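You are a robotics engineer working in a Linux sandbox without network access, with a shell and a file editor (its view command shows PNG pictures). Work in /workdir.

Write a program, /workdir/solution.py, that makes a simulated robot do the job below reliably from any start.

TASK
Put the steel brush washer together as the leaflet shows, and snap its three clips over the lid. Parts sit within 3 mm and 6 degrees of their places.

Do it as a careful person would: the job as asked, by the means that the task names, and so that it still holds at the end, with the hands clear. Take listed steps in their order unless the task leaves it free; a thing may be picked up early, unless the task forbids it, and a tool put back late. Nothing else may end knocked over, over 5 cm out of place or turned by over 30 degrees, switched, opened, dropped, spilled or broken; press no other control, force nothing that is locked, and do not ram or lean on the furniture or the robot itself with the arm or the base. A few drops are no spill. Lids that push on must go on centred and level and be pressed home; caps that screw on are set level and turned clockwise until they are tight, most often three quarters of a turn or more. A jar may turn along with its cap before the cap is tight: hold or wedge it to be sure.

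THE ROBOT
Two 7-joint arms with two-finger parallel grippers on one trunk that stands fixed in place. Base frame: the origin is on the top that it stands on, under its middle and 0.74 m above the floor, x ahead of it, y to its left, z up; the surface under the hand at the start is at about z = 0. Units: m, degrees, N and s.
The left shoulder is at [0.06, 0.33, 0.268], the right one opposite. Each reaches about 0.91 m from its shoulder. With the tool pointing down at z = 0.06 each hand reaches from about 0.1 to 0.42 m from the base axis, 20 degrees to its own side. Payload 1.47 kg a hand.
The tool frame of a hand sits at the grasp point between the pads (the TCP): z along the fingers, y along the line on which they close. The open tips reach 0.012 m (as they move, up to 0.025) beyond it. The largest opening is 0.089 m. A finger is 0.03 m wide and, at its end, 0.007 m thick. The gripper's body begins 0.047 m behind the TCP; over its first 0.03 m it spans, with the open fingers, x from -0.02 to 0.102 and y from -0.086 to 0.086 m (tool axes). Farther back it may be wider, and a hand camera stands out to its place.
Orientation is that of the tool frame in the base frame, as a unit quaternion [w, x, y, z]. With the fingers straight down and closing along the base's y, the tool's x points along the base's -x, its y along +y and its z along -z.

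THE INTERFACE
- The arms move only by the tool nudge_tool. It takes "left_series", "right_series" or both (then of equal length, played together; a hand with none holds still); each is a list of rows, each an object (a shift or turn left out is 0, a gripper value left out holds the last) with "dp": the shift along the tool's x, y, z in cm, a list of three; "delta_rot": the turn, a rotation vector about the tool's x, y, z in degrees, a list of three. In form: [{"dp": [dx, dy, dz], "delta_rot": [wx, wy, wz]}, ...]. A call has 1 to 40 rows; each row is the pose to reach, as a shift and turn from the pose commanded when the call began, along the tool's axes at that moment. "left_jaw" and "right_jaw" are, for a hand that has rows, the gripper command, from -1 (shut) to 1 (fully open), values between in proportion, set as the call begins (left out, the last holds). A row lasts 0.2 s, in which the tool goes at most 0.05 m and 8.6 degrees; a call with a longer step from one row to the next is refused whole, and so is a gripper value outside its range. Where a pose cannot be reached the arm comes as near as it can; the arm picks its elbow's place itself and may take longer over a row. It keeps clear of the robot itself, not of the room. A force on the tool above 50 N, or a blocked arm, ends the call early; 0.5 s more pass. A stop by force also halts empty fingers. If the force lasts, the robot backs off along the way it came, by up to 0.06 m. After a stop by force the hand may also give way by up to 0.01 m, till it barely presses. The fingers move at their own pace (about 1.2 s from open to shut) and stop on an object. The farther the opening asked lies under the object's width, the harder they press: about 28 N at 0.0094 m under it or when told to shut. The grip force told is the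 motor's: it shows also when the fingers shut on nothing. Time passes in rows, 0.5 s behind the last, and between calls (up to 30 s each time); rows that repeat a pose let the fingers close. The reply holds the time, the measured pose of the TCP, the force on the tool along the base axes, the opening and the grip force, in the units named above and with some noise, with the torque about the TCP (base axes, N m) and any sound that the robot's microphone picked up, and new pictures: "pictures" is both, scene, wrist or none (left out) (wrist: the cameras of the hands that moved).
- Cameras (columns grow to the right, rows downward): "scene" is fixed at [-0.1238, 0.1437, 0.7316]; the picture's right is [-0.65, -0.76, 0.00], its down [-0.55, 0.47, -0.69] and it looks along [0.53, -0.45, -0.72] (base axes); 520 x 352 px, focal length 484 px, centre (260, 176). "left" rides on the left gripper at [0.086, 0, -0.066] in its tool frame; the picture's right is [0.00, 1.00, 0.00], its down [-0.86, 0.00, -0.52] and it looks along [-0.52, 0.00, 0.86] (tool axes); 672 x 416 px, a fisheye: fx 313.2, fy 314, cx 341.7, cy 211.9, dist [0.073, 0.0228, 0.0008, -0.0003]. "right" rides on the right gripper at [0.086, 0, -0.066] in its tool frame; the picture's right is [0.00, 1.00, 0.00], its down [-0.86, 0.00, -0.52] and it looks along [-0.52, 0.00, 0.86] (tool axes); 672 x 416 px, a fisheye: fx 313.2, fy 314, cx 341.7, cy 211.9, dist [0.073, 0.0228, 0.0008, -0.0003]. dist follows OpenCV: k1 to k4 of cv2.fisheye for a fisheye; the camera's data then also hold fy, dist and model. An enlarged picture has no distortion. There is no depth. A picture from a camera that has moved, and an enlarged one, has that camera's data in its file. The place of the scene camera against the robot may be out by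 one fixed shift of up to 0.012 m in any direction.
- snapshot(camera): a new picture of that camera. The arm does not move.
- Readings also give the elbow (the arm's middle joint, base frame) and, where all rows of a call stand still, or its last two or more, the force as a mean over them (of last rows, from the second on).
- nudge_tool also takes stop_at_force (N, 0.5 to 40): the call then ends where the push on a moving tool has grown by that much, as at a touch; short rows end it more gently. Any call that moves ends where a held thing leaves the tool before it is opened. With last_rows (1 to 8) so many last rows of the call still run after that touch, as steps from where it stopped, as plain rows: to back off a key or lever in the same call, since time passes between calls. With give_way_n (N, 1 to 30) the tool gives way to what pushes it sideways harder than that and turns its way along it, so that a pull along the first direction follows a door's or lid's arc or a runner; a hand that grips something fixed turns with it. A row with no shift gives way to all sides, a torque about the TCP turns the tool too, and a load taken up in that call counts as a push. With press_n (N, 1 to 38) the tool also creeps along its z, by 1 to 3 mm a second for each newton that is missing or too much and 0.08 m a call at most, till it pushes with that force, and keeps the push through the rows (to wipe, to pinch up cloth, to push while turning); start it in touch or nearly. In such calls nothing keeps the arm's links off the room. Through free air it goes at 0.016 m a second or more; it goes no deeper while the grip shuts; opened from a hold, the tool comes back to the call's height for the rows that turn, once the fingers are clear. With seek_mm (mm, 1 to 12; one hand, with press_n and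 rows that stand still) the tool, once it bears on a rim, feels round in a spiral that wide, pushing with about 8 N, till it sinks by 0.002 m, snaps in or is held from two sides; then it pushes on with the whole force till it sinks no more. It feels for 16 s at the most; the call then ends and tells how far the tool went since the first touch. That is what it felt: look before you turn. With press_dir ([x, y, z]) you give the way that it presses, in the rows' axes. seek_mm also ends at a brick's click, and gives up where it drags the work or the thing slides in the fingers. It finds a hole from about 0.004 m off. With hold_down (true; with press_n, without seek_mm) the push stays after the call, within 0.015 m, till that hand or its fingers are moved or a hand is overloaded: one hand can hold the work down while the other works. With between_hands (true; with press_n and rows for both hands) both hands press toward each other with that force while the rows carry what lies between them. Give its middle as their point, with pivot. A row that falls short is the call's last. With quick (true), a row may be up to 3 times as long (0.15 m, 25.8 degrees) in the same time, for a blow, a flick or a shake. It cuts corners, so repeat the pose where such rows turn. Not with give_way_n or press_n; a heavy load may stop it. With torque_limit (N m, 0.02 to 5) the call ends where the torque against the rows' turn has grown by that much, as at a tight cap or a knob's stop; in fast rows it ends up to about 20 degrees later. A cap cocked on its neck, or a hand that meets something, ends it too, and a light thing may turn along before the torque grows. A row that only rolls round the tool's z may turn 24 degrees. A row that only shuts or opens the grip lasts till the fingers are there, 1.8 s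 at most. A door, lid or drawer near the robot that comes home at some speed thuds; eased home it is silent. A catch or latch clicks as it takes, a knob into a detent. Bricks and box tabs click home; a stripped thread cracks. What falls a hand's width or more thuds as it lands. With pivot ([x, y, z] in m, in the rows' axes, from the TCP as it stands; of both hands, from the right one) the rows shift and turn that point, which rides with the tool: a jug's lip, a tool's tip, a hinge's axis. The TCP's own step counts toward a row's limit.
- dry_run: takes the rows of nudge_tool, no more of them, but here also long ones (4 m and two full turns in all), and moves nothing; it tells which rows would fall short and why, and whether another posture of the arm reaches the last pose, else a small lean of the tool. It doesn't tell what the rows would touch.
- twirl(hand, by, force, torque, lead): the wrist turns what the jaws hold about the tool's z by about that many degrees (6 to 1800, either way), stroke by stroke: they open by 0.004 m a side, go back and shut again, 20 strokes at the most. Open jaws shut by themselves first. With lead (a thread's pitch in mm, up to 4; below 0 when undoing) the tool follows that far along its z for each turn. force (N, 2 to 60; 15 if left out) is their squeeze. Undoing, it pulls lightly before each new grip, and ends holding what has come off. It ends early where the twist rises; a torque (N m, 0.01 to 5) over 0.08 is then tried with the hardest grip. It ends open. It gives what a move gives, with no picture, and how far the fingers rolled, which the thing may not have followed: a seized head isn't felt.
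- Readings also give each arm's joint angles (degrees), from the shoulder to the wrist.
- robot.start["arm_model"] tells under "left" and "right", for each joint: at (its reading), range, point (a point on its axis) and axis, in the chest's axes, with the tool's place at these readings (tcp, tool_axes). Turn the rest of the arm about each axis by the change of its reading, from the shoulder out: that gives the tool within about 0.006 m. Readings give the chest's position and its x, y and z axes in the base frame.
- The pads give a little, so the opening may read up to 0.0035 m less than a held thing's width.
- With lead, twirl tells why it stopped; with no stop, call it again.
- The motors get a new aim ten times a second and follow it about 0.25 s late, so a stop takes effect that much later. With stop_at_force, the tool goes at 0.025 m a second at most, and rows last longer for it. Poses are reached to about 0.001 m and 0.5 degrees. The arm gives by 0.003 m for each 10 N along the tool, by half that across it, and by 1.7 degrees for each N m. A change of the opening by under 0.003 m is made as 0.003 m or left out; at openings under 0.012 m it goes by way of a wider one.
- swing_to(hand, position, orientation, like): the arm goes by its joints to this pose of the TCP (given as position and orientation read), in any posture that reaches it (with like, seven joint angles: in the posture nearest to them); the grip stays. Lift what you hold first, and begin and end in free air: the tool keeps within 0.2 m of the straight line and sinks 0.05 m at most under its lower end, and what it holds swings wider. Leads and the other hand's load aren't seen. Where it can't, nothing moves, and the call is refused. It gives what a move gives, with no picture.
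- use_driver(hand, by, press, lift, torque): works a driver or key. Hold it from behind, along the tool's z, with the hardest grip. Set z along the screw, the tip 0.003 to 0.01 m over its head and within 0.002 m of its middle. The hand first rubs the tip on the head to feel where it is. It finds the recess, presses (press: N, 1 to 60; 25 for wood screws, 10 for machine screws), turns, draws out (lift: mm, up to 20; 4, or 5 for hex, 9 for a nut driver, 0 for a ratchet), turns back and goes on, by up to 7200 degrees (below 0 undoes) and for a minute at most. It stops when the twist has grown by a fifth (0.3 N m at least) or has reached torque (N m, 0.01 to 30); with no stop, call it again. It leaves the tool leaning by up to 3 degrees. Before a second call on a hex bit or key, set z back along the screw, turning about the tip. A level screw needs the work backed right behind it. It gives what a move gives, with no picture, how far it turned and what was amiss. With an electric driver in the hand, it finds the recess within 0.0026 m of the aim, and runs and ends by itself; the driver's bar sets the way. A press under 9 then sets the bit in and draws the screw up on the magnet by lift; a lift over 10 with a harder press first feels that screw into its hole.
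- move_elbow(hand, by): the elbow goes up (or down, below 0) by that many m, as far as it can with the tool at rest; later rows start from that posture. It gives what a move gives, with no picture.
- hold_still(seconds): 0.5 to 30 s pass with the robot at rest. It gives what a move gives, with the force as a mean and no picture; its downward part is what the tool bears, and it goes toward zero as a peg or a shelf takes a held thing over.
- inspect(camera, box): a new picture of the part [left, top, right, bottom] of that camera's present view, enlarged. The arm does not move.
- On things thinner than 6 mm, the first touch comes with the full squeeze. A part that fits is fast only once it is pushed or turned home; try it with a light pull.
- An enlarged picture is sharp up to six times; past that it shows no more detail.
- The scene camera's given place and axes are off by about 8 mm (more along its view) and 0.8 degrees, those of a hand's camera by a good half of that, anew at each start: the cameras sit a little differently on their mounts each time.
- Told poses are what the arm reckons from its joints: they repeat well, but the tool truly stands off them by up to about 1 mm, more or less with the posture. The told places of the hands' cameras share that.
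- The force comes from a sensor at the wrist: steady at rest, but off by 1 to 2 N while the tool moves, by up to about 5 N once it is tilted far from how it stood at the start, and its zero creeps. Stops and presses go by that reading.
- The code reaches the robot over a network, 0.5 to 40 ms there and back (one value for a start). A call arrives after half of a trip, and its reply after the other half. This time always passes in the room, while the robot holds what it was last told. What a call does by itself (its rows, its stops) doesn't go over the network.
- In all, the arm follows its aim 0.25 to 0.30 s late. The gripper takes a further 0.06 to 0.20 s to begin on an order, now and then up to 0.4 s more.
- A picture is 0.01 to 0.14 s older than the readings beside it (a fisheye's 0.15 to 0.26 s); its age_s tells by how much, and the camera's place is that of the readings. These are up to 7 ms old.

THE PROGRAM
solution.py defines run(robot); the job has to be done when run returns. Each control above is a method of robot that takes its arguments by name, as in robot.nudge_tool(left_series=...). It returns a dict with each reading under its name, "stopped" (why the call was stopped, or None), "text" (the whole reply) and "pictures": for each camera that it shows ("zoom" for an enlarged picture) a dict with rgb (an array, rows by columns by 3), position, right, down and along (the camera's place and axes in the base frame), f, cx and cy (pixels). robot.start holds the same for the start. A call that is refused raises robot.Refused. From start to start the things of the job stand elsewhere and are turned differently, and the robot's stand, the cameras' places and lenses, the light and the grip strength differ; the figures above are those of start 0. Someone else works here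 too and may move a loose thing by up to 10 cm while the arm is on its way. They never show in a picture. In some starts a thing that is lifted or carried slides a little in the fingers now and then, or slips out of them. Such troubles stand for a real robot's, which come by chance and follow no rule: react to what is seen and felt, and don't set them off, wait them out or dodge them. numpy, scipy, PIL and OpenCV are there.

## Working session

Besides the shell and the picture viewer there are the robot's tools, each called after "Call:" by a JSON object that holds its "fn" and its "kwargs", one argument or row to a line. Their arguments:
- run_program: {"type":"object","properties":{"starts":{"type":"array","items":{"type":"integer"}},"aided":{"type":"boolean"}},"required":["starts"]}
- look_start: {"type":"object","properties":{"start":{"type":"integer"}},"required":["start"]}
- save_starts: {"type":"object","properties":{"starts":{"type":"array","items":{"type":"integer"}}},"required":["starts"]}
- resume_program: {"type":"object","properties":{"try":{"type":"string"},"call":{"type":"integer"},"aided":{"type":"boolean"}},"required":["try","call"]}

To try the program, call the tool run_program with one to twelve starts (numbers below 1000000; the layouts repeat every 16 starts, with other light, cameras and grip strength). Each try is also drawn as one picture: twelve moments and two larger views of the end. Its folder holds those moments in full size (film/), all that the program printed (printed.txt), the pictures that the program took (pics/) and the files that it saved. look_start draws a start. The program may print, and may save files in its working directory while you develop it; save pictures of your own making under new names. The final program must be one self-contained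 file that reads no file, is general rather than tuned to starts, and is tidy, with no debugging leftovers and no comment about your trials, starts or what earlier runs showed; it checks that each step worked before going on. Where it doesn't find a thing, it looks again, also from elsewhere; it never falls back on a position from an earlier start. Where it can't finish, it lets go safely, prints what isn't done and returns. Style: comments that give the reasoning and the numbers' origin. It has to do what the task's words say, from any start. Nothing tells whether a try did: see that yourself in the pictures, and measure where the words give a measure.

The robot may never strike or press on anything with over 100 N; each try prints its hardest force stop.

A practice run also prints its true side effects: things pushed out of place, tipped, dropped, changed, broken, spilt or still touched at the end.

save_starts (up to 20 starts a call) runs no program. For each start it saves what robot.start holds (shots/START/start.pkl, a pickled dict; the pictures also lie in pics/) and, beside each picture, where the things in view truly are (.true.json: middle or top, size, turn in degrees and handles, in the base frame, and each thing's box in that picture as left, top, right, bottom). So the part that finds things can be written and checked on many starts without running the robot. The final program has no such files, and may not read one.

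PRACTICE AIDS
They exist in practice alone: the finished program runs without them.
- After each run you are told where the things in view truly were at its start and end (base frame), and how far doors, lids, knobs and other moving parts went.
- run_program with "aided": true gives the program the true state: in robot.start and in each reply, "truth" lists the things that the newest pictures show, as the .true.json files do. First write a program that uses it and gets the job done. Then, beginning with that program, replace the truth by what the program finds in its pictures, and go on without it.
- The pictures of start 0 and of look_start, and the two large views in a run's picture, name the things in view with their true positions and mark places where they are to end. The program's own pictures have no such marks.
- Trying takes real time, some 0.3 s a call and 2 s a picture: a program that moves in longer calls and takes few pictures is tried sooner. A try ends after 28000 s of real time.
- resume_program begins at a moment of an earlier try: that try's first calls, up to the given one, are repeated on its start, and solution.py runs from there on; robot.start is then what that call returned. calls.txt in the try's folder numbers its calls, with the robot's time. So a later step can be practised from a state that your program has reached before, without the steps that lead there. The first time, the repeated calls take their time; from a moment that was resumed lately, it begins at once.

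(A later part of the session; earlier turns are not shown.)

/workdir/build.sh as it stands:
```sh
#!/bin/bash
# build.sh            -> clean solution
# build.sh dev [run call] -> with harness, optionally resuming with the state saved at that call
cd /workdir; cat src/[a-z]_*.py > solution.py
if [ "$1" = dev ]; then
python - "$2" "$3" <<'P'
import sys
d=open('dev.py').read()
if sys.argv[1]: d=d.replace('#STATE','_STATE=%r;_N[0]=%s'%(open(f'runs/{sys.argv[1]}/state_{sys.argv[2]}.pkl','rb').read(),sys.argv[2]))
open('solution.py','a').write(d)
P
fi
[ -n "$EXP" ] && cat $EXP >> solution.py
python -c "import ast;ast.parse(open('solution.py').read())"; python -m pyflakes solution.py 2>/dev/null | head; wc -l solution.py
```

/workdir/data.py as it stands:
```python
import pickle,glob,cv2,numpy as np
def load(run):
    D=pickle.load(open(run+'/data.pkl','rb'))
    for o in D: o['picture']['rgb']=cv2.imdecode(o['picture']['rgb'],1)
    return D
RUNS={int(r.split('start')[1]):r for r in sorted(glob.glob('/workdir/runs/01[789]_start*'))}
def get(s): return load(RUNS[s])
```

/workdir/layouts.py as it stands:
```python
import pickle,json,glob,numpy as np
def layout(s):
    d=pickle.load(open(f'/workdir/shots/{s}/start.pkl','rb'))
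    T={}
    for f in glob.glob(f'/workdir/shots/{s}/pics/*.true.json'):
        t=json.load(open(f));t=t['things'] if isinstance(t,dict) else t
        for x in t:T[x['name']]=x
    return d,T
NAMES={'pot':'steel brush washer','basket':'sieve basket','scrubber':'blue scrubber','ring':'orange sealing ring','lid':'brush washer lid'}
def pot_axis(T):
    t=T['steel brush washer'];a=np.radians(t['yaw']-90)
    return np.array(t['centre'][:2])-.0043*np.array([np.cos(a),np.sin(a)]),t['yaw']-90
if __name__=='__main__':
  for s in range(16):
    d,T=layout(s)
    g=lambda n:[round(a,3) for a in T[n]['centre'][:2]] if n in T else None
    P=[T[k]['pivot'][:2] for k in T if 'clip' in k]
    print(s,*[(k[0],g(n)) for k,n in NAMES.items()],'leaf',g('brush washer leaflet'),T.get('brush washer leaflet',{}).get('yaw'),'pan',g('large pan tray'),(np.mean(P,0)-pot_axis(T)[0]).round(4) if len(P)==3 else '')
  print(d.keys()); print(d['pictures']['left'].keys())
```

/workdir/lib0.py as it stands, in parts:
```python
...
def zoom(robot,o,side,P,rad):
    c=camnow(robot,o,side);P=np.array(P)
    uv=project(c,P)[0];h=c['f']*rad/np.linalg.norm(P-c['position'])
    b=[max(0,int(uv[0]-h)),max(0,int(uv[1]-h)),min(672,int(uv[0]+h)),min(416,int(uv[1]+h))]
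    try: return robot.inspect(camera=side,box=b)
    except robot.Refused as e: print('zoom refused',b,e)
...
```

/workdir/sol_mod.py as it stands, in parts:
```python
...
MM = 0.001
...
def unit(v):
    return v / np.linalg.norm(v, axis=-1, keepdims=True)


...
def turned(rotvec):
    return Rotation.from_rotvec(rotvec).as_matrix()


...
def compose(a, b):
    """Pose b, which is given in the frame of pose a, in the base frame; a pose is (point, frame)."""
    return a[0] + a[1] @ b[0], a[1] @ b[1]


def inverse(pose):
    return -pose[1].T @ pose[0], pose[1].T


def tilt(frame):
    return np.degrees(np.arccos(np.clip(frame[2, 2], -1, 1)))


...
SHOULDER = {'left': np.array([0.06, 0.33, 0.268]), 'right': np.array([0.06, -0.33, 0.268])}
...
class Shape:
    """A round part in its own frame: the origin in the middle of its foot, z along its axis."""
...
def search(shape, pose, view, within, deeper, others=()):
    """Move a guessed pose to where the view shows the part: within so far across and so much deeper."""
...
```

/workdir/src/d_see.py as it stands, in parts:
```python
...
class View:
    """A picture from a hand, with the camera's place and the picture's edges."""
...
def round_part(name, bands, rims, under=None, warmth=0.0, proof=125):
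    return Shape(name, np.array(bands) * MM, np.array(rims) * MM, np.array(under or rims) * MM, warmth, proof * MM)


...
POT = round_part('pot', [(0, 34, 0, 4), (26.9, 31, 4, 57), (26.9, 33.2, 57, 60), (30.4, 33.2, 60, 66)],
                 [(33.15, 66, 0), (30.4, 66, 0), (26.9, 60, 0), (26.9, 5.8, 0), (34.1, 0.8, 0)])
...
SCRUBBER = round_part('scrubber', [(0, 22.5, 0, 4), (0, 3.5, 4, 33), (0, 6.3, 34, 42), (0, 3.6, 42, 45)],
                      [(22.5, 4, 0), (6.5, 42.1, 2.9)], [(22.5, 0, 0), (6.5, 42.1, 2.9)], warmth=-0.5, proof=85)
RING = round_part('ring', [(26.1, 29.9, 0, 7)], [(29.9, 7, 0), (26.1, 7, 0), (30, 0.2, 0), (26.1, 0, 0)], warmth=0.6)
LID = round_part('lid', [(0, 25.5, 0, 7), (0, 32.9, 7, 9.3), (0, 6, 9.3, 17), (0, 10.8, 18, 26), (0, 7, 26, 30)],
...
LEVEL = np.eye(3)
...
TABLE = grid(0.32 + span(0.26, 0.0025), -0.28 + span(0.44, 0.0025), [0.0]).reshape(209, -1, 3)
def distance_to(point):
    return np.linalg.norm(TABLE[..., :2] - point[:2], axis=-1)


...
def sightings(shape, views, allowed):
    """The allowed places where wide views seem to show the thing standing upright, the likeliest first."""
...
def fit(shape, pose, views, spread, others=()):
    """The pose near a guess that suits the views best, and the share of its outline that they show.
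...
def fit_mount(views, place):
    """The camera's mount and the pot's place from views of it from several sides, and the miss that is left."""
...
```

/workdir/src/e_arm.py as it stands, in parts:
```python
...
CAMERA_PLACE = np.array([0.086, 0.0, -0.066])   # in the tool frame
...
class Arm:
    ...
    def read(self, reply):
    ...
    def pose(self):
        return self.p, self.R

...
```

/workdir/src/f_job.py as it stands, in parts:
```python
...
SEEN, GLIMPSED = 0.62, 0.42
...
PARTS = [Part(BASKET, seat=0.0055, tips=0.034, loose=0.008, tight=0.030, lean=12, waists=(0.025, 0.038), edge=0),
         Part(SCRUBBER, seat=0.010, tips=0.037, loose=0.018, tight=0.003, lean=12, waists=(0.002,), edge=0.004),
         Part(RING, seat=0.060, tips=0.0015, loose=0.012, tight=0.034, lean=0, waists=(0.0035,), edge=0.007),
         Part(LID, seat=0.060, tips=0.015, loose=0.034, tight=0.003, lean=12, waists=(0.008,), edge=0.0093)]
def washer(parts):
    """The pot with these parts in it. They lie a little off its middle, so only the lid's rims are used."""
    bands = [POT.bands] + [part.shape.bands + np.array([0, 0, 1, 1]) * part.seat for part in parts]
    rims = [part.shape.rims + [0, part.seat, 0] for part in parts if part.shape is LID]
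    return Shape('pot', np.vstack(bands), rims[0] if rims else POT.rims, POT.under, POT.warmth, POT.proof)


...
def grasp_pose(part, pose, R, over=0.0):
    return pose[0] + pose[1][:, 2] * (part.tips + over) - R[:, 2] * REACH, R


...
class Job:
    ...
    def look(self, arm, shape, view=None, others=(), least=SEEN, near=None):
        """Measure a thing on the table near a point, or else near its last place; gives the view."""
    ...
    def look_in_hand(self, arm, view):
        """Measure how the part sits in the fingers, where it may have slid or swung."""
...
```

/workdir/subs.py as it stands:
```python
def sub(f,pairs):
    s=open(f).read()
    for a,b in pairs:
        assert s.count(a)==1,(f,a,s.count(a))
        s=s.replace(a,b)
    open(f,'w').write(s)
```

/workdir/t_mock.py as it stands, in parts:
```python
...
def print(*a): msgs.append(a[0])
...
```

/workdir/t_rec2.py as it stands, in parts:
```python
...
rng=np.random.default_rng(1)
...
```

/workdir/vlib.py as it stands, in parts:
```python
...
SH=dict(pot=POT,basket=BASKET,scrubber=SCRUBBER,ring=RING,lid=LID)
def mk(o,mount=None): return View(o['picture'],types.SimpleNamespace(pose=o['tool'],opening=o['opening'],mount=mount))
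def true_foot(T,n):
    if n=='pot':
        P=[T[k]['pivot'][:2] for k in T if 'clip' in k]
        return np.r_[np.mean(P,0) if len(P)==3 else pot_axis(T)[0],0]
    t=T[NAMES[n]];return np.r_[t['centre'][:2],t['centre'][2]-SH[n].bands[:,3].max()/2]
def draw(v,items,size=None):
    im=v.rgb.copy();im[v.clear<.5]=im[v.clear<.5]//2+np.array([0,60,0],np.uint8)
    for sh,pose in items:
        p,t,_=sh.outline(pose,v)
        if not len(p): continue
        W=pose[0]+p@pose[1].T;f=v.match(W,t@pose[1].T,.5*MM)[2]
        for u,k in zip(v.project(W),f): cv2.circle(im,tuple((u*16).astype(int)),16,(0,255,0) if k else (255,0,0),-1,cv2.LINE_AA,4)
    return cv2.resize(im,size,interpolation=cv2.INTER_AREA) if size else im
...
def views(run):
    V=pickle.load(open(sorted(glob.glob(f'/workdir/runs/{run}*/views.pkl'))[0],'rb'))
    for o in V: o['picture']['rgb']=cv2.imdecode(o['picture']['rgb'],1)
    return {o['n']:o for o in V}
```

```bash
cd /workdir && export OMP_NUM_THREADS=1 OPENBLAS_NUM_THREADS=1 && sed -n 330,375p src/d_see.py; cat > t_hand.py <<'E'
from vlib import *
import json
exec(open('src/e_arm.py').read());exec(open('src/f_job.py').read())
np.set_printoptions(precision=1,suppress=True,linewidth=200)
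D='runs/037_start105/pics/'
def pic(n):
    j={k:np.array(v) if isinstance(v,list) else v for k,v in json.load(open(D+n+'.json')).items()};j['rgb']=cv2.imread(D+n+'.png')[...,::-1].copy();return j
j0=pic('000_left');AX=np.diag([-1.,1,-1]).T@np.column_stack([j0[k] for k in('right','down','along')])
def view(n,opening,mount):
    j=pic(n);R=np.column_stack([j[k] for k in('right','down','along')])@AX.T;p=j['position']-R@CAMERA_PLACE
    a=types.SimpleNamespace(pose=(p,R),p=p,R=R,opening=opening,mount=mount);return View(j,a),a
fs=[f[len(D):-4] for f in sorted(glob.glob(D+'*zoom.png'))];print(fs[:10])
pot=np.array([.3467,-.1033,0])
vs=[view(n,.012,None)[0] for n in fs[1:4]]
J=Job.__new__(Job);J.place={'pot':(pot,LEVEL)}
for v in vs: J.look(types.SimpleNamespace(mount=None),POT,v)
mount,pot,left=fit_mount(vs,J.pot);print(mount*1e3,pot*1e3,left*1e3)
S3=round_part('scrubber',SCRUBBER.bands/MM,[(22.5,4,0),(6.5,42.1,2.9),(22.5,0,0)],SCRUBBER.under/MM,-.5,85)
ims=[]
for sh in(SCRUBBER,S3):
    J.place['scrubber']=(np.array([.251,-.25,.006]),LEVEL)
    (v1,a1),(v2,a2)=view('104_zoom',.034,mount),view('106_zoom',.034,mount)
    J.look(a1,sh,v1);first=J.place['scrubber'];J.look(a2,sh,v2,least=GLIMPSED);pose,s=fit(sh,first,[v1,v2],[5*MM,5*MM,5*MM,2])
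    print('table',first[0]*1e3,J.place['scrubber'][0]*1e3,pose[0]*1e3,'%.2f'%s)
    grip=compose(inverse(grasp_pose(PARTS[1],pose,a2.R)),pose);print('grip0',grip[0]*1e3)
    row=[draw(v2,[(sh,pose)],(450,450))]
    for n in '116 118 120 130 140 151 160'.split():
        v,a=view(n+'_zoom',.0125,mount);a.grip=grip;a.load=types.SimpleNamespace(shape=sh)
        p=J.look_in_hand(a,v);grip=a.grip
        print(n,'grip',grip[0]*1e3,'tilt in hand %.1f'%(180-tilt(grip[1])),'world',p[0]*1e3,'share %.2f'%fit(sh,p,[v],[MM,MM,MM,1])[1])
        if n in('116','120','160'): row.append(draw(v,[(sh,p)],(450,450)))
    ims.append(np.hstack(row))
cv2.imwrite('tmp_hand.png',np.vstack(ims)[...,::-1])
E
python t_hand.py
```

```text
    sought, close = (np.bincount(np.concatenate(v), minlength=9)[1:] for v in (
        [e.sought for e in found], [e.rim[np.abs(e.misses(best)) < 0.4 * MM] for e in found]))
    weight = np.minimum(sought, 15)
    colour = max(colour_match(shape, best, view, np.zeros((1, 3)))[0] for view in views)
    return best, colour * np.sum(weight * close / np.maximum(sought, 1)) / max(weight.sum(), 25)


def tipped(shape, pose, turn):
    """The pose after a turn about the part's middle, given in its own frame."""
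    frame = pose[1] @ turned(turn)
    return pose[0] + (pose[1] - frame) @ shape.middle, frame


def merit(shape, pose, view, shifts, slack):
    """Like scores, but by the length of outline borne out, so that different ways up can be compared."""
    spacing = max(2 * slack, 3 * MM)
    points, tangents, _ = shape.outline(pose, view, spacing)
    if len(points) < 8:
        return np.zeros(len(shifts))
    points = pose[0] + points @ pose[1].T
    uv, normals = view.project(points) / view.scale(points[0]), view.normals(points, tangents @ pose[1].T)
    # Points that crowd onto one edge, as those of a circle seen from the side, share its weight.
    apart = uv[:, None] - uv
    crowd = np.exp(-(np.sum(apart * normals[:, None], -1) / slack) ** 2 - np.sum(apart ** 2, -1) / spacing ** 2).sum(1)
    edges = view.agreement(points + shifts[:, None], normals, slack) * colour_match(shape, pose, view, shifts)[:, None]
    length = (edges - 0.15) @ (1.77 * spacing / crowd)
    if shape is BASKET:
        # Lying down it has a faint outline, and only its holes tell one end from the other.
        points, _, row = HOLES.outline(pose, view, 5 * MM)
        if row.any():
            rows = pose[0] + points[row > 0] @ pose[1].T
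            length += (sample(view.dots, view.project(rows + shifts[:, None])) - 0.3).sum(1) * 2.5 * MM
    return length


def recognise(shape, views, near, highest):
    """The pose of a part that may lie any way up within 4 cm of a point, and up to so high off the table.

    It comes with the length of outline that a view bears out there, but not 4 mm beside it as clutter would.
    """
    def best(poses, shifts, slack):
        score = np.array([sum(merit(shape, pose, view, shifts, slack) for view in views) for pose in poses])
        k, shift = np.unravel_index(score.argmax(), score.shape)
        return score.max(), (poses[k][0] + shifts[shift], poses[k][1])

    found, box = [], grid(span(0.04, 4 * MM), span(0.04, 4 * MM), np.arange(0, highest, 4 * MM))
['017_zoom', '022_zoom', '024_zoom', '027_zoom', '040_zoom', '042_zoom', '045_zoom', '069_zoom', '072_zoom', '079_zoom']
[ 5.6  3.7  2.7 -0.5 -2.9  5.9] [ 346.8 -103.8    0. ] 0.13552682397030064Traceback (most recent call last):
  File "/workdir/t_hand.py", line 18, in <module>
    S3=round_part('scrubber',SCRUBBER.bands/MM,[(22.5,4,0),(6.5,42.1,2.9),(22.5,0,0)],SCRUBBER.under/MM,-.5,85)
  File "<string>", line 602, in round_part
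ValueError: The truth value of an array with more than one element is ambiguous. Use a.any() or a.all()
```

View /workdir/tmp_hand.png

```text
The path /workdir/tmp_hand.png does not exist. Please provide a valid path.
```

```bash
cd /workdir && export OMP_NUM_THREADS=1 OPENBLAS_NUM_THREADS=1 && sed -i 's#SCRUBBER.under/MM,-.5#(SCRUBBER.under/MM).tolist(),-.5#' t_hand.py && python t_hand.py
```

```text
['017_zoom', '022_zoom', '024_zoom', '027_zoom', '040_zoom', '042_zoom', '045_zoom', '069_zoom', '072_zoom', '079_zoom']
[ 5.6  3.7  2.7 -0.5 -2.9  5.9] [ 346.8 -103.8    0. ] 0.13552682397030064
table [ 262.3 -252.4    1.3] [ 261.8 -252.5    1.9] [ 262.1 -252.5    1.7] 0.89
grip0 [-0.1  0.4 62. ]
116 grip [-9.2  5.9 69.8] tilt in hand 1.0 world [ 260.6 -253.4   76.5] share 0.52
118 grip [-8.9  6.  68.5] tilt in hand 2.6 world [ 355.  -101.8   77. ] share 0.55
120 grip [-9.3  5.9 68.7] tilt in hand 3.6 world [ 359.4 -103.8   75. ] share 0.57
130 grip [-9.7  5.9 68.6] tilt in hand 4.6 world [ 360.3 -103.4   75.7] share 0.53
140 grip [-10.7   6.2  68.8] tilt in hand 5.7 world [ 358.8 -103.2   75. ] share 0.55
151 grip [-11.7   6.4  68.8] tilt in hand 6.9 world [ 359.5 -102.    75.3] share 0.54
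160 grip [-11.1   6.2  69.1] tilt in hand 7.1 world [ 357.3 -103.3   74.6] share 0.59
table [ 262.4 -252.4    1.1] [ 261.8 -252.6    1.9] [ 262.2 -252.5    1.5] 0.84
grip0 [-0.1  0.4 62. ]
116 grip [-10.2   5.8  68.5] tilt in hand 0.0 world [ 261.3 -254.2   77.8] share 0.76
118 grip [-10.3   5.8  68.4] tilt in hand 0.4 world [ 356.1 -102.5   77.1] share 0.70
120 grip [-10.3   5.8  68.4] tilt in hand 0.0 world [ 360.2 -104.3   75.2] share 0.73
130 grip [-10.6   5.8  68.5] tilt in hand 0.0 world [ 361.1 -103.9   75.9] share 0.72
140 grip [-11.5   6.1  68.6] tilt in hand 1.3 world [ 359.5 -103.7   75.3] share 0.79
151 grip [-12.5   6.2  68.6] tilt in hand 3.0 world [ 360.2 -102.5   75.6] share 0.75
160 grip [-11.4   6.   68.4] tilt in hand 1.6 world [ 357.5 -103.5   75.4] share 0.69
```

View /workdir/tmp_hand.png

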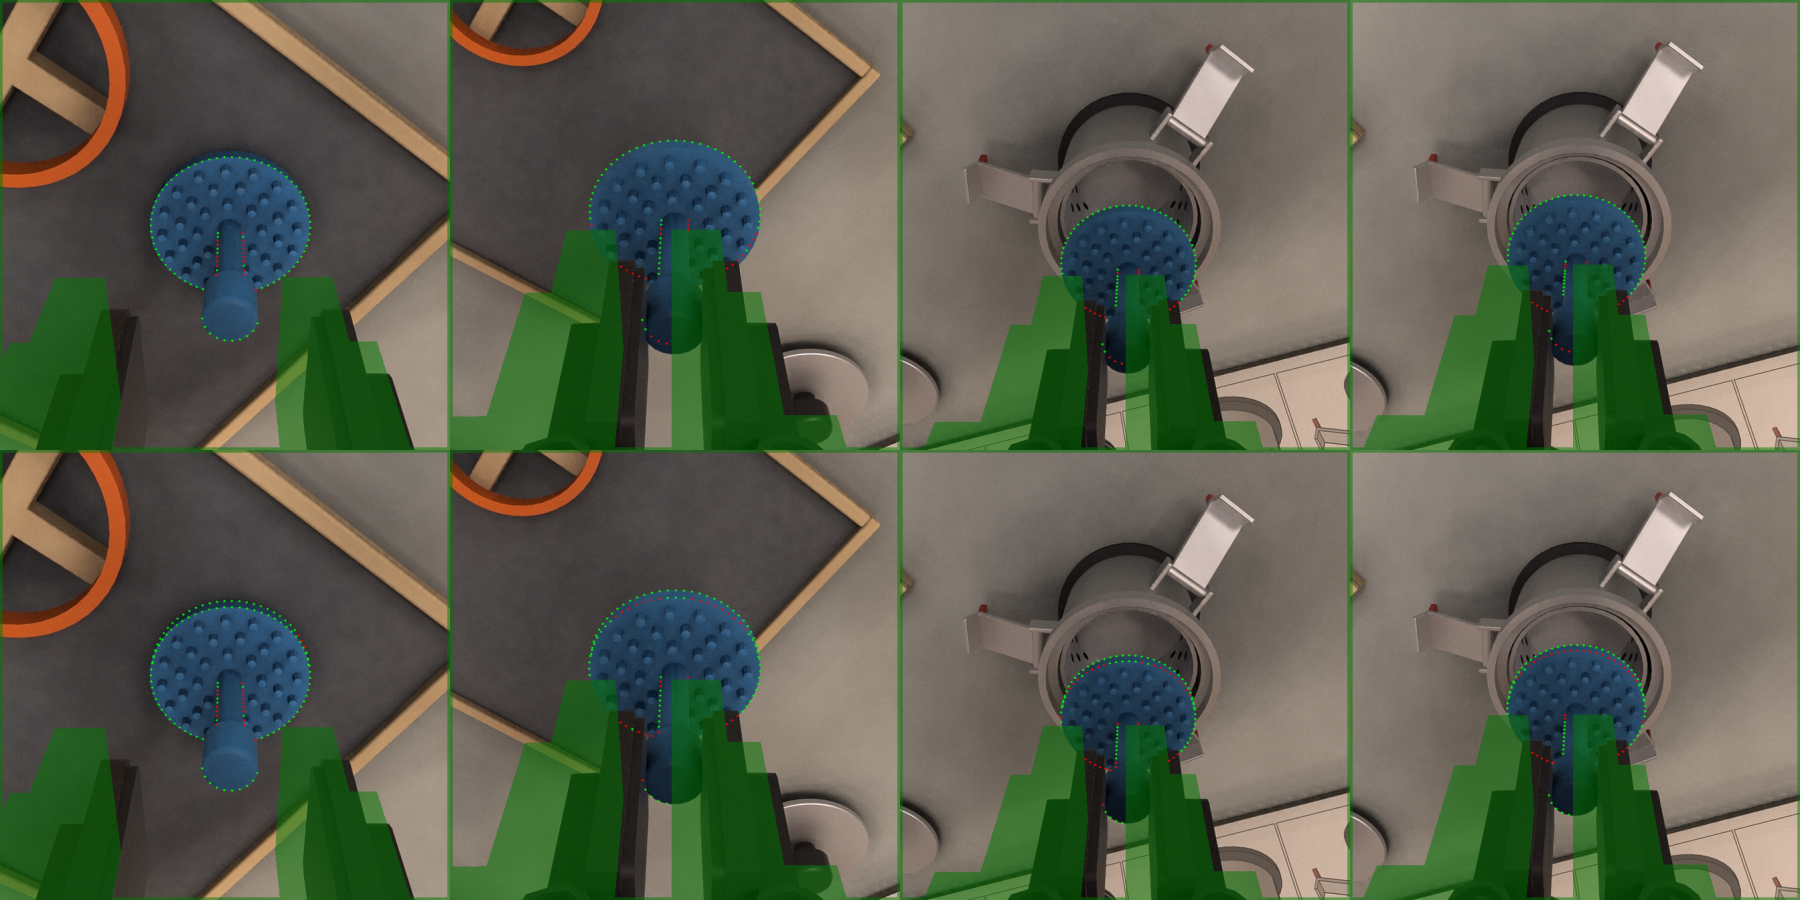

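```bash
cd /workdir && export OMP_NUM_THREADS=1 OPENBLAS_NUM_THREADS=1 && sed -i 's#fs\[1:4\]#fs[4:7]#' t_hand.py && python t_hand.py; ls -d runs/*/views.pkl | wc -l; cat t_rec2.py; sed -n 375,420p src/d_see.py; grep -n "rims" src/f_job.py src/d_see.py | grep -v "rims\[0" 
```

```text
['017_zoom', '022_zoom', '024_zoom', '027_zoom', '040_zoom', '042_zoom', '045_zoom', '069_zoom', '072_zoom', '079_zoom']
[  0.7  -1.   -6.6   5.7 -11.1   4.6] [ 346.4 -104.2    0. ] 0.15323953685640176
table [ 250.3 -251.     6.5] [ 250.3 -251.1    6.9] [ 250.2 -251.     7. ] 0.92
grip0 [ 0.2 -0.  62. ]
116 grip [ 2.7 -0.4 60.7] tilt in hand 0.0 world [ 247.4 -250.4   85.6] share 0.57
118 grip [ 2.6 -0.3 60.8] tilt in hand 0.5 world [ 341.9 -102.7   84.6] share 0.61
120 grip [ 2.7 -0.3 60.8] tilt in hand 0.0 world [ 345.8 -104.4   82.6] share 0.59
130 grip [ 2.3 -0.3 61.2] tilt in hand 0.0 world [ 346.8 -103.9   83.1] share 0.57
140 grip [ 1.2 -0.1 61.6] tilt in hand 0.0 world [ 345.3 -103.9   82.2] share 0.57
151 grip [ 0.1  0.  61.7] tilt in hand 0.0 world [ 346.2 -102.8   82.6] share 0.60
160 grip [ 1.4 -0.1 60.8] tilt in hand 0.0 world [ 343.5 -103.6   83.4] share 0.59
table [ 250.4 -251.1    6.4] [ 250.3 -251.2    6.9] [ 250.3 -251.     7. ] 0.88
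grip0 [ 0.1 -0.  62. ]
116 grip [-0.6 -0.4 63.3] tilt in hand 0.0 world [ 249.9 -252.6   82.9] share 0.83
118 grip [-0.6 -0.4 63.3] tilt in hand 0.0 world [ 344.8 -104.1   82.1] share 0.78
120 grip [-0.7 -0.4 63.4] tilt in hand 0.0 world [ 348.9 -105.9   80.1] share 0.80
130 grip [-1.  -0.4 63.4] tilt in hand 0.0 world [ 349.7 -105.4   80.9] share 0.81
140 grip [-1.9 -0.1 63.5] tilt in hand 0.0 world [ 348.1 -105.2   80.3] share 0.86
151 grip [-2.9  0.  63.5] tilt in hand 2.5 world [ 348.9 -104.1   80.7] share 0.85
160 grip [-1.7 -0.1 63.2] tilt in hand 0.0 world [ 346.3 -104.9   80.9] share 0.77
40
from vlib import *
np.set_printoptions(precision=1,suppress=True,linewidth=200)
rng=np.random.default_rng(1)
for run in sys.argv[1:]:
    V=views(run)
    for name in ('basket','scrubber','ring','lid'):
        z=[o for o in V.values() if o.get('drop')==name and 'dist' not in o['picture']]
        if not z: continue
        t=z[-1]['truth'][NAMES[name]];c=np.array(t['centre']);pot=z[0]['pot']
        for what in [name]+(['lid','basket'] if name in('scrubber',) else ['lid'] if name=='ring' else []):
            vs=[mk(o,o['mount']) for o in z]
            for v in vs: v.pass_over(POT,(pot,LEVEL))
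            t0=time.time();sh=SH[what];near=c+rng.uniform(-.015,.015,3) if what==name else pot
            pose,con=recognise(sh,vs,near,.075 if np.linalg.norm((near-pot)[:2])<.1 else .02)
            print(run[-2:],name,what,'contrast %.0f'%(con*1e3),'tilt %.0f true %s'%(tilt(pose[1]),t.get('tilt')),'err',(pose[0]+pose[1]@sh.middle-c)*1e3,'d %.0f'%(np.linalg.norm((c-pot)[:2])*1e3),'%.0f s'%(time.time()-t0),flush=True)
    found, box = [], grid(span(0.04, 4 * MM), span(0.04, 4 * MM), np.arange(0, highest, 4 * MM))
    # The ring is the same both ways up.
    for lean in range(0, 91 if shape is RING else 181, 10):
        for heading in np.linspace(0, 360, 1 + int(35 * np.sin(np.radians(lean))), endpoint=False):
            frame = about('z', heading) @ about('y', lean)
            foot = np.r_[(near - frame @ shape.middle)[:2], shape.depth(frame)]
            found.append(best([(foot, frame)], box, 3.5 * MM))
    for keep, step in ((30, 2 * MM), (12, 1.2 * MM), (6, 0.6 * MM)):
        turns, cube = grid([-1, 0, 1], [-1, 0, 1], [0]) * step / 0.025, grid(*[span(2 * step, step)] * 3)
        found = [best([tipped(shape, pose, turn) for turn in turns], cube, step)
                 for _, pose in sorted(found, key=lambda pair: -pair[0])[:keep]]
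    pose = fit(shape, max(found, key=lambda pair: pair[0])[1], views, [3 * MM, 3 * MM, 3 * MM, 4])[0]
    shifts = np.vstack([np.zeros(3), 4 * MM * slant(np.arange(45, 360, 90))])
    here, *beside = np.mean([merit(shape, pose, view, shifts, 0.3 * MM) for view in views], 0)
    return pose, here - np.mean(beside)


def fit_mount(views, place):
    """The camera's mount and the pot's place from views of it from several sides, and the miss that is left."""
    loose = np.array([10 * MM, 10 * MM, 10 * MM, 2])
    poses = [fit(POT, search(POT, (place, LEVEL), view, 25 * MM, 14 * MM), [view], loose)[0] for view in views]
    # The mount is told to within about 5 mm and half a degree.
    spread = np.r_[[6 * MM] * 3, np.radians([0.6] * 3), [20 * MM] * 2]

    def misses(x):
        for view in views:
            view.set_mount(x[:6])
        return np.concatenate([e.misses((place + np.r_[x[6:], 0], LEVEL)) for e in found])

    found = [Evidence(POT, pose, view, 0.6 * MM) for pose, view in zip(poses, views)]
    # The first guess is millimetres out, so at first all edges count alike.
    x = least_squares(lambda x: np.r_[misses(x * spread) / (0.6 * MM), x], np.zeros(8)).x * spread
    left = np.sqrt(np.mean(misses(x) ** 2))
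    return x[:6], place + np.r_[x[6:], 0], left


# A clip hinges on the pot's side. Its arm ends in a hook, which points inward, and a red tab.
HINGE_RADIUS, HINGE_HEIGHT, CLIP_WIDTH, CLIP_OPEN = 0.0374, 0.042, 0.0157, 115
CORNER, HOOK, TAB = np.array([(29.7, 0), (29.7, -8.3), (33, 8.7)]) * MM   # along the arm, and outward


def on_clip(pot, heading, angle, along, outward, aside=0.0):
    """A point of the clip at a heading round the pot, opened by an angle."""
    angle = np.radians(angle)
    radius = HINGE_RADIUS + along * np.sin(angle) + outward * np.cos(angle)
    height = HINGE_HEIGHT + along * np.cos(angle) - outward * np.sin(angle)
src/f_job.py:39:    """The pot with these parts in it. They lie a little off its middle, so only the lid's rims are used."""
src/f_job.py:41:    rims = [part.shape.rims + [0, part.seat, 0] for part in parts if part.shape is LID]
src/d_see.py:128:    rims: np.ndarray        # the circles that show as edges (radius, height, rounding), the plainest first
src/d_see.py:154:        for radius, height, rounding in self.rims if eye[2] > 0 else self.under:
src/d_see.py:162:        rims = len(points)
src/d_see.py:171:        rim = np.repeat((np.arange(len(points)) + 1) * (np.arange(len(points)) < rims), [len(v) for v in points])
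src/d_see.py:180:def round_part(name, bands, rims, under=None, warmth=0.0, proof=125):
src/d_see.py:181:    return Shape(name, np.array(bands) * MM, np.array(rims) * MM, np.array(under or rims) * MM, warmth, proof * MM)
```

```bash
cd /workdir && export OMP_NUM_THREADS=1 OPENBLAS_NUM_THREADS=1; cat > t_rims.py <<'E'
from vlib import *
exec(open('src/e_arm.py').read());exec(open('src/f_job.py').read())
np.set_printoptions(precision=1,suppress=True,linewidth=200)
name=sys.argv[1];old=SH[name]
extra={'scrubber':(22.5,0,0),'lid':(32.9,7,0)}[name]
new=Shape(name,old.bands,np.vstack([old.rims[:2+(name=='lid')],np.array(extra)*MM]),old.under,old.warmth,old.proof)
rows={}
for d in sorted(glob.glob('runs/03[456]_*/views.pkl')):
    run=d.split('/')[1];V=views(run+'/..'+'/'+run) if 0 else None
    V=pickle.load(open(d,'rb'))
    for o in V:
        F=[f for f in o['fits'] if f[0]==name]
        t=o['truth'].get(NAMES[name])
        if not F or t is None or 'dist' in o['picture'] or (t.get('tilt') or 0)>10: continue
        o['picture']['rgb']=cv2.imdecode(o['picture']['rgb'],1);v=mk(o,o['mount'])
        c=np.array(t['centre']);pose=max(F,key=lambda f:f[4])[3]
        if np.linalg.norm(pose[0]+pose[1]@old.middle-c)>.008: continue
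        pot=true_foot(o['truth'],'pot');inpot=np.linalg.norm((c-pot)[:2])<.005 and c[2]<.08
        kind='pot' if inpot else 'hand' if c[2]>.07 else 'table'
        others=[(washer(PARTS[:1 if name=='scrubber' else 3]),(pot,LEVEL))] if inpot else []
        r=[]
        for sh in(old,new):
            g=(c-old.middle,pose[1]);g=search(sh,g,v,*((9*MM,9*MM) if not inpot else(4*MM,6*MM)),others);p,s=fit(sh,g,[v],[5*MM,5*MM,5*MM,2],others)
            e=(p[0]+p[1]@sh.middle-c)*1e3;to=unit((v.position-c)*[1,1,0]);r.append([e@to,np.linalg.norm(e[:2]),e[2],s])
        rows.setdefault(kind,[]).append(r)
for k,r in rows.items():
    r=np.array(r);print(name,k,len(r))
    for i,n in enumerate(('old','new')): print('  ',n,'toward cam mean %.2f sd %.2f | xy rms %.2f max %.1f | z mean %.2f sd %.2f | share mean %.2f min'%(r[:,i,0].mean(),r[:,i,0].std(),np.sqrt((r[:,i,1]**2).mean()),r[:,i,1].max(),r[:,i,2].mean(),r[:,i,2].std(),r[:,i,3].mean()),(np.sort(r[:,i,3])[:4]*100).round())
E
python t_rims.py scrubber > a.txt 2>&1 & python t_rims.py lid > b.txt 2>&1; wait; cat a.txt b.txt
```

```text
scrubber table 32
   old toward cam mean -0.18 sd 0.68 | xy rms 0.87 max 2.1 | z mean -0.02 sd 0.30 | share mean 0.96 min [80. 87. 88. 88.]
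   new toward cam mean -0.19 sd 0.67 | xy rms 0.87 max 2.1 | z mean -0.06 sd 0.31 | share mean 0.92 min [76. 85. 86. 87.]
scrubber hand 42
   old toward cam mean 0.93 sd 1.76 | xy rms 2.05 max 4.0 | z mean 0.35 sd 1.22 | share mean 0.67 min [46. 50. 57. 57.]
   new toward cam mean 0.64 sd 2.82 | xy rms 2.94 max 15.3 | z mean 0.05 sd 0.67 | share mean 0.82 min [54. 54. 54. 55.]
scrubber pot 18
   old toward cam mean -0.25 sd 0.73 | xy rms 0.99 max 1.8 | z mean -0.61 sd 0.30 | share mean 0.82 min [62. 67. 70. 73.]
   new toward cam mean -0.21 sd 0.73 | xy rms 0.99 max 1.8 | z mean -0.50 sd 0.31 | share mean 0.79 min [59. 63. 68. 73.]
lid table 34
   old toward cam mean 0.13 sd 0.82 | xy rms 1.09 max 2.4 | z mean 0.17 sd 0.79 | share mean 0.96 min [87. 88. 90. 90.]
   new toward cam mean 0.22 sd 0.87 | xy rms 1.14 max 2.5 | z mean 0.27 sd 0.74 | share mean 0.91 min [84. 84. 84. 84.]
lid hand 40
   old toward cam mean -0.47 sd 0.95 | xy rms 1.26 max 2.9 | z mean -0.07 sd 0.54 | share mean 0.84 min [64. 72. 74. 77.]
   new toward cam mean -0.28 sd 1.15 | xy rms 1.37 max 2.9 | z mean -0.01 sd 0.55 | share mean 0.73 min [56. 58. 59. 59.]
lid pot 14
   old toward cam mean -0.25 sd 0.62 | xy rms 0.90 max 1.7 | z mean -0.28 sd 0.74 | share mean 0.95 min [89. 91. 92. 93.]
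   new toward cam mean -0.30 sd 0.60 | xy rms 0.90 max 1.6 | z mean -0.34 sd 0.74 | share mean 0.90 min [81. 81. 83. 83.]
```

```bash
cd /workdir && export OMP_NUM_THREADS=1 OPENBLAS_NUM_THREADS=1 && python - <<'E'
s=open('t_rims.py').read()
s=s.replace("        rows.setdefault","        if kind=='hand': print(run,o['n'],np.array(r).round(2).tolist(),'rec',(pose[0]+pose[1]@old.middle-c)*1e3,'tilt %.1f'%tilt(pose[1]),t.get('tilt'))\n        rows.setdefault")
exec(s.replace("name=sys.argv[1]","name='scrubber'"))
E
```

```text
034_start1 122 [[0.08, 0.18, 0.19, 0.72], [0.12, 0.2, 0.24, 0.91]] rec [-0.   0.2  0.2] tilt 0.3 0
034_start1 124 [[0.17, 0.18, 0.63, 0.74], [0.09, 0.12, 0.59, 0.92]] rec [0.1 0.2 0.6] tilt 0.6 1
034_start11 217 [[0.62, 1.11, 0.92, 0.74], [-0.43, 0.97, 0.08, 0.93]] rec [-0.  -1.2  1.3] tilt 1.1 0
034_start11 219 [[1.07, 1.07, 1.89, 0.66], [-0.25, 0.26, 0.55, 0.89]] rec [ 1.  -0.5  2. ] tilt 1.7 1
034_start13 86 [[-0.67, 0.75, 1.11, 0.77], [-0.68, 0.77, 1.11, 0.95]] rec [0.3 0.7 1.1] tilt 0.1 0
034_start13 88 [[-0.47, 0.51, 0.34, 0.73], [-0.44, 0.48, 0.38, 0.91]] rec [0.4 0.3 0.3] tilt 0.8 1
034_start14 93 [[-1.1, 1.5, 0.78, 0.77], [-1.13, 1.52, 0.75, 0.95]] rec [ 1.5 -0.1  0.8] tilt 0.2 0
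034_start14 95 [[-0.66, 0.73, -0.07, 0.77], [-0.68, 0.75, -0.09, 0.93]] rec [ 0.5  0.5 -0.1] tilt 0.4 0
034_start6 84 [[0.12, 0.36, 0.35, 0.75], [0.09, 0.35, 0.33, 0.93]] rec [ 0.1 -0.3  0.3] tilt 0.2 0
034_start6 86 [[0.25, 0.47, 0.92, 0.69], [0.18, 0.43, 0.85, 0.83]] rec [ 0.4 -0.3  0.9] tilt 0.8 0
034_start9 77 [[0.23, 0.26, 0.26, 0.77], [0.24, 0.27, 0.28, 0.91]] rec [-0.1 -0.2  0.2] tilt 0.1 0
034_start9 79 [[2.93, 2.94, -0.68, 0.58], [15.2, 15.28, 0.8, 0.54]] rec [ 1.  -2.8 -0.7] tilt 7.1 0
034_start9 81 [[0.07, 0.26, -0.14, 0.67], [0.09, 0.26, -0.12, 0.85]] rec [ 0.3  0.  -0.1] tilt 0.7 1
035_start10 108 [[3.6, 3.63, 0.26, 0.6], [3.57, 3.61, 0.03, 0.55]] rec [-3.1  1.9  0.3] tilt 6.8 0
035_start10 110 [[3.27, 3.27, 2.23, 0.66], [0.37, 0.41, -0.11, 0.85]] rec [-3.   1.3  2.2] tilt 0.5 0
035_start10 112 [[4.01, 4.01, -0.53, 0.57], [4.05, 4.05, -0.38, 0.58]] rec [-3.6  1.7 -0.6] tilt 14.3 0
035_start10 121 [[3.29, 3.29, 2.59, 0.65], [0.53, 0.54, 0.43, 0.88]] rec [-2.9  1.5  2.6] tilt 0.2 0
035_start10 130 [[3.03, 3.09, -0.49, 0.6], [3.02, 3.07, -0.68, 0.55]] rec [-3.   0.8 -0.4] tilt 7.1 1
035_start10 139 [[2.23, 2.27, -0.13, 0.6], [0.59, 0.74, 0.68, 0.72]] rec [-2.1  0.6 -0.1] tilt 7.1 2
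035_start12 97 [[-0.84, 0.93, 0.58, 0.74], [-0.84, 0.93, 0.59, 0.95]] rec [0.7 0.7 0.5] tilt 0.2 0
035_start12 99 [[-0.3, 0.31, 0.22, 0.74], [-0.29, 0.3, 0.25, 0.93]] rec [0.2 0.2 0.3] tilt 0.3 0
035_start15 91 [[2.62, 2.62, 2.5, 0.64], [-0.35, 0.39, -0.02, 0.78]] rec [-2.   1.8  2.6] tilt 0.6 0
035_start15 93 [[2.7, 2.71, -0.38, 0.6], [2.64, 2.65, -0.65, 0.55]] rec [-2.3  1.4 -0.4] tilt 7.0 1
035_start15 102 [[3.12, 3.14, -0.31, 0.6], [3.06, 3.08, -0.58, 0.55]] rec [-2.6  1.8 -0.3] tilt 6.9 1
035_start15 111 [[2.61, 2.78, 0.19, 0.59], [2.54, 2.72, -0.06, 0.54]] rec [-1.9  2.1  0.3] tilt 7.2 1
035_start15 120 [[3.33, 3.34, -0.53, 0.57], [3.25, 3.26, -0.93, 0.56]] rec [-2.8  1.8 -0.5] tilt 6.9 0
035_start15 128 [[2.62, 2.62, -0.02, 0.6], [2.58, 2.58, -0.26, 0.55]] rec [-2.3  1.2 -0.1] tilt 6.6 1
035_start19 113 [[0.96, 1.28, 2.3, 0.64], [-1.82, 2.0, -0.03, 0.93]] rec [ 0.3 -1.2  2.3] tilt 0.2 0
035_start19 115 [[-1.56, 1.86, -0.37, 0.76], [-1.57, 1.86, -0.38, 0.94]] rec [ 1.5  1.  -0.4] tilt 0.1 0
035_start2 91 [[2.6, 2.63, 2.51, 0.66], [-0.4, 0.61, 0.07, 0.95]] rec [ 0.5 -0.5 -0. ] tilt 0.1 0
035_start2 93 [[-1.46, 1.51, -4.12, 0.46], [-1.54, 1.59, -0.31, 0.93]] rec [ 0.4  1.6 -0.3] tilt 0.3 0
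035_start29 111 [[-1.16, 1.22, -0.23, 0.76], [-1.17, 1.24, -0.24, 0.95]] rec [ 0.7  1.  -0.3] tilt 0.2 0
035_start29 113 [[1.32, 1.37, 1.95, 0.6], [-1.5, 1.56, -0.43, 0.93]] rec [-1.1 -1.1  2.2] tilt 0.3 1
035_start29 115 [[-1.09, 1.11, -0.22, 0.77], [-1.13, 1.15, -0.26, 0.91]] rec [ 0.7  0.9 -0.2] tilt 0.2 0
035_start29 117 [[-1.2, 1.2, 0.14, 0.72], [-1.22, 1.22, 0.11, 0.92]] rec [0.6 1.1 0.1] tilt 0.3 0
036_start4 119 [[3.43, 3.44, 0.01, 0.6], [3.43, 3.44, -0.16, 0.54]] rec [-3.2  1.3  0. ] tilt 7.2 0
036_start4 121 [[0.34, 0.4, 0.29, 0.74], [0.32, 0.39, 0.27, 0.92]] rec [-0.2  0.4  0.3] tilt 0.5 0
036_start4 125 [[-2.56, 2.58, -2.41, 0.64], [-3.26, 3.26, -3.02, 0.77]] rec [ 2.3 -1.  -2.4] tilt 7.0 0
036_start4 127 [[0.68, 0.84, 0.63, 0.71], [0.65, 0.82, 0.61, 0.91]] rec [-0.8 -0.1  0.6] tilt 0.5 1
036_start4 129 [[0.23, 0.23, 0.37, 0.73], [0.2, 0.2, 0.34, 0.91]] rec [-0.2  0.1  0.4] tilt 0.2 0
036_start7 274 [[-0.86, 1.05, 0.91, 0.81], [-0.86, 1.07, 0.91, 0.95]] rec [ 0.8 -0.7  0.9] tilt 0.3 0
036_start7 276 [[1.58, 2.02, 0.43, 0.5], [-0.44, 1.27, 0.5, 0.93]] rec [ 1.3 -0.1  0.5] tilt 0.9 1
scrubber table 32
   old toward cam mean -0.18 sd 0.68 | xy rms 0.87 max 2.1 | z mean -0.02 sd 0.30 | share mean 0.96 min [80. 87. 88. 88.]
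   new toward cam mean -0.19 sd 0.67 | xy rms 0.87 max 2.1 | z mean -0.06 sd 0.31 | share mean 0.92 min [76. 85. 86. 87.]
scrubber hand 42
   old toward cam mean 0.93 sd 1.76 | xy rms 2.05 max 4.0 | z mean 0.35 sd 1.22 | share mean 0.67 min [46. 50. 57. 57.]
   new toward cam mean 0.64 sd 2.82 | xy rms 2.94 max 15.3 | z mean 0.05 sd 0.67 | share mean 0.82 min [54. 54. 54. 55.]
scrubber pot 18
   old toward cam mean -0.25 sd 0.73 | xy rms 0.99 max 1.8 | z mean -0.61 sd 0.30 | share mean 0.82 min [62. 67. 70. 73.]
   new toward cam mean -0.21 sd 0.73 | xy rms 0.99 max 1.8 | z mean -0.50 sd 0.31 | share mean 0.79 min [59. 63. 68. 73.]
```

```bash
cd /workdir && export OMP_NUM_THREADS=1 OPENBLAS_NUM_THREADS=1 && R=$(for d in runs/031_* ; do [ -f $d/views.pkl ] && basename $d; done); echo $R; sed "s/for name in ('basket','scrubber','ring','lid')/for name in ('scrubber',)/; s/for what in .*/for what in [name]:/" t_rec2.py > t_rec3.py; python t_rec3.py $R; python - <<'E'
from subs import sub
sub('src/d_see.py',[("""                      [(22.5, 4, 0), (6.5, 42.1, 2.9)], [(22.5, 0, 0), (6.5, 42.1, 2.9)], warmth=-0.5, proof=85)
""","""                      [(22.5, 4, 0), (6.5, 42.1, 2.9), (22.5, 0, 0)], warmth=-0.5, proof=85)
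""")])
E
python t_rec3.py $R
cat > t_hand2.py <<'E'
from vlib import *
exec(open('src/e_arm.py').read());exec(open('src/f_job.py').read())
np.set_printoptions(precision=1,suppress=True,linewidth=200)
J=Job.__new__(Job);rng=np.random.default_rng(0);E=[];S=[]
for d in sorted(glob.glob('runs/03[456]_*/views.pkl')):
    V=pickle.load(open(d,'rb'));wide=[]
    for o in V:
        t=o['truth'].get(NAMES['scrubber'])
        if t is None: continue
        c=np.array(t['centre'])
        if 'dist' in o['picture']:
            if o['mount'] is not None and len(wide)<2:
                o['picture']['rgb']=cv2.imdecode(o['picture']['rgb'],1);wide.append(mk(o,o['mount']))
                if len(wide)==2:
                    P=sightings(SCRUBBER,wide,(TABLE[...,0]<.49)&(distance_to(SHOULDER['right'])>.09));S.append(np.linalg.norm((P[0]-c)[:2])*1e3 if P else -1)
            continue
        if not [f for f in o['fits'] if f[0]=='scrubber'] or c[2]<.08: continue
        o['picture']['rgb']=cv2.imdecode(o['picture']['rgb'],1);v=mk(o,o['mount'])
        a=types.SimpleNamespace(pose=o['tool'],p=o['tool'][0],R=o['tool'][1],load=PARTS[1]);a.grip=compose(inverse(a.pose),(c-SCRUBBER.middle+rng.normal(0,.001,3),turned(rng.normal(0,.015,3))))
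        p=J.look_in_hand(a,v);E.append([np.linalg.norm((p[0]+p[1]@SCRUBBER.middle-c)[:2])*1e3,tilt(p[1])])
print(np.array(E).T,np.array(S))
E
python t_hand2.py
```

```text
031_start10 031_start11 031_start12 031_start9
10 scrubber scrubber contrast 136 tilt 0 true 0 err [-0.2  0.9 -0.1] d 258 9 s
11 scrubber scrubber contrast 106 tilt 0 true 0 err [-0.2 -0.7 -0.3] d 5 18 s
12 scrubber scrubber contrast 154 tilt 1 true 0 err [ 0.6 -0.5  0.1] d 92 9 s
t9 scrubber scrubber contrast 157 tilt 0 true 0 err [ 1.  -0.4 -0.6] d 106 8 s
10 scrubber scrubber contrast 153 tilt 0 true 0 err [-0.2  0.9 -0.1] d 258 10 s
11 scrubber scrubber contrast 116 tilt 0 true 0 err [-0.2 -0.7 -0.1] d 5 19 s
12 scrubber scrubber contrast 173 tilt 0 true 0 err [ 0.4 -0.7  0.2] d 92 8 s
t9 scrubber scrubber contrast 172 tilt 0 true 0 err [ 1.  -0.4 -0.6] d 106 10 s
[[0.2 0.1 0.9 0.1 0.8 0.5 1.4 0.8 0.3 0.5 0.2 0.2 0.3 0.9 0.4 0.6 0.6 0.6 0.7 0.9 0.3 0.2 0.5 0.5 1.  0.6 0.2 2.  1.8 0.5 1.6 1.2 1.4 1.1 1.3 0.5 0.3 0.3 0.7 0.5 1.1 1.3]
 [0.2 0.4 0.2 0.5 0.1 0.8 0.4 0.5 0.1 0.3 0.  0.6 1.  0.2 0.4 0.3 0.4 1.  1.3 0.1 0.2 0.2 0.3 0.4 0.8 0.5 0.8 0.3 0.2 0.5 0.3 0.3 0.6 0.3 0.2 0.3 0.6 0.5 0.6 0.8 0.2 0.9]] [ 2.5  2.1 20.6 -1.   1.4  2.5  2.7  1.   1.8  4.6  1.1  2.5]
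```

```bash
cd /workdir && export OMP_NUM_THREADS=1 OPENBLAS_NUM_THREADS=1 && cat > t_sight.py <<'E'
from vlib import *
np.set_printoptions(precision=1,suppress=True,linewidth=200)
old=Shape('scrubber',SCRUBBER.bands,SCRUBBER.rims[:2],SCRUBBER.under,-.5,.085)
for d in sorted(glob.glob('runs/03[456]_*/views.pkl')):
    V=[o for o in pickle.load(open(d,'rb')) if 'dist' in o['picture'] and o['mount'] is not None][:2]
    if len(V)<2: continue
    for o in V: o['picture']['rgb']=cv2.imdecode(o['picture']['rgb'],1)
    wide=[mk(o,o['mount']) for o in V];c=np.array(V[1]['truth'][NAMES['scrubber']]['centre'])
    print(d[5:17],[o['n'] for o in V],c*1e3,[[round(np.linalg.norm((p-c)[:2])*1e3) for p in sightings(sh,wide,(TABLE[...,0]<.52)&(distance_to(SHOULDER['right'])>.09))] for sh in(old,SCRUBBER)])
E
python t_sight.py
```

```text
034_start1/v [91, 94] [ 387. -521.   23.] [[2], [2]]
034_start11/ [56, 59] [ 127. -493.   23.] [[2], [2]]
034_start14/ [162, 165] [410. -88.  33.] [[25], [21, 53]]
034_start6/v [102, 105] [288. -16.  33.] [[], []]
035_start10/ [44, 47] [ 211. -259.   23.] [[1], [1]]
035_start12/ [48, 51] [ 365. -200.   23.] [[3], [3]]
035_start15/ [44, 47] [266. -85.  23.] [[3], [3]]
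035_start19/ [50, 53] [ 191. -185.   23.] [[1], [1]]
035_start2/v [44, 47] [ 301. -386.   23.] [[2], [2]]
035_start29/ [44, 47] [ 446. -282.   23.] [[5], [5]]
036_start4/v [38, 41] [ 441. -158.   23.] [[1], [1]]
036_start7/v [39, 42] [ 139. -512.   23.] [[3], [3]]
```

```bash
cd /workdir && ./build.sh && awk 'length>120' solution.py; cp solution.py bak/solution_041_clean.py; rm -rf bak/src_041; cp -r src bak/src_041
```

```text
1826 solution.py
```

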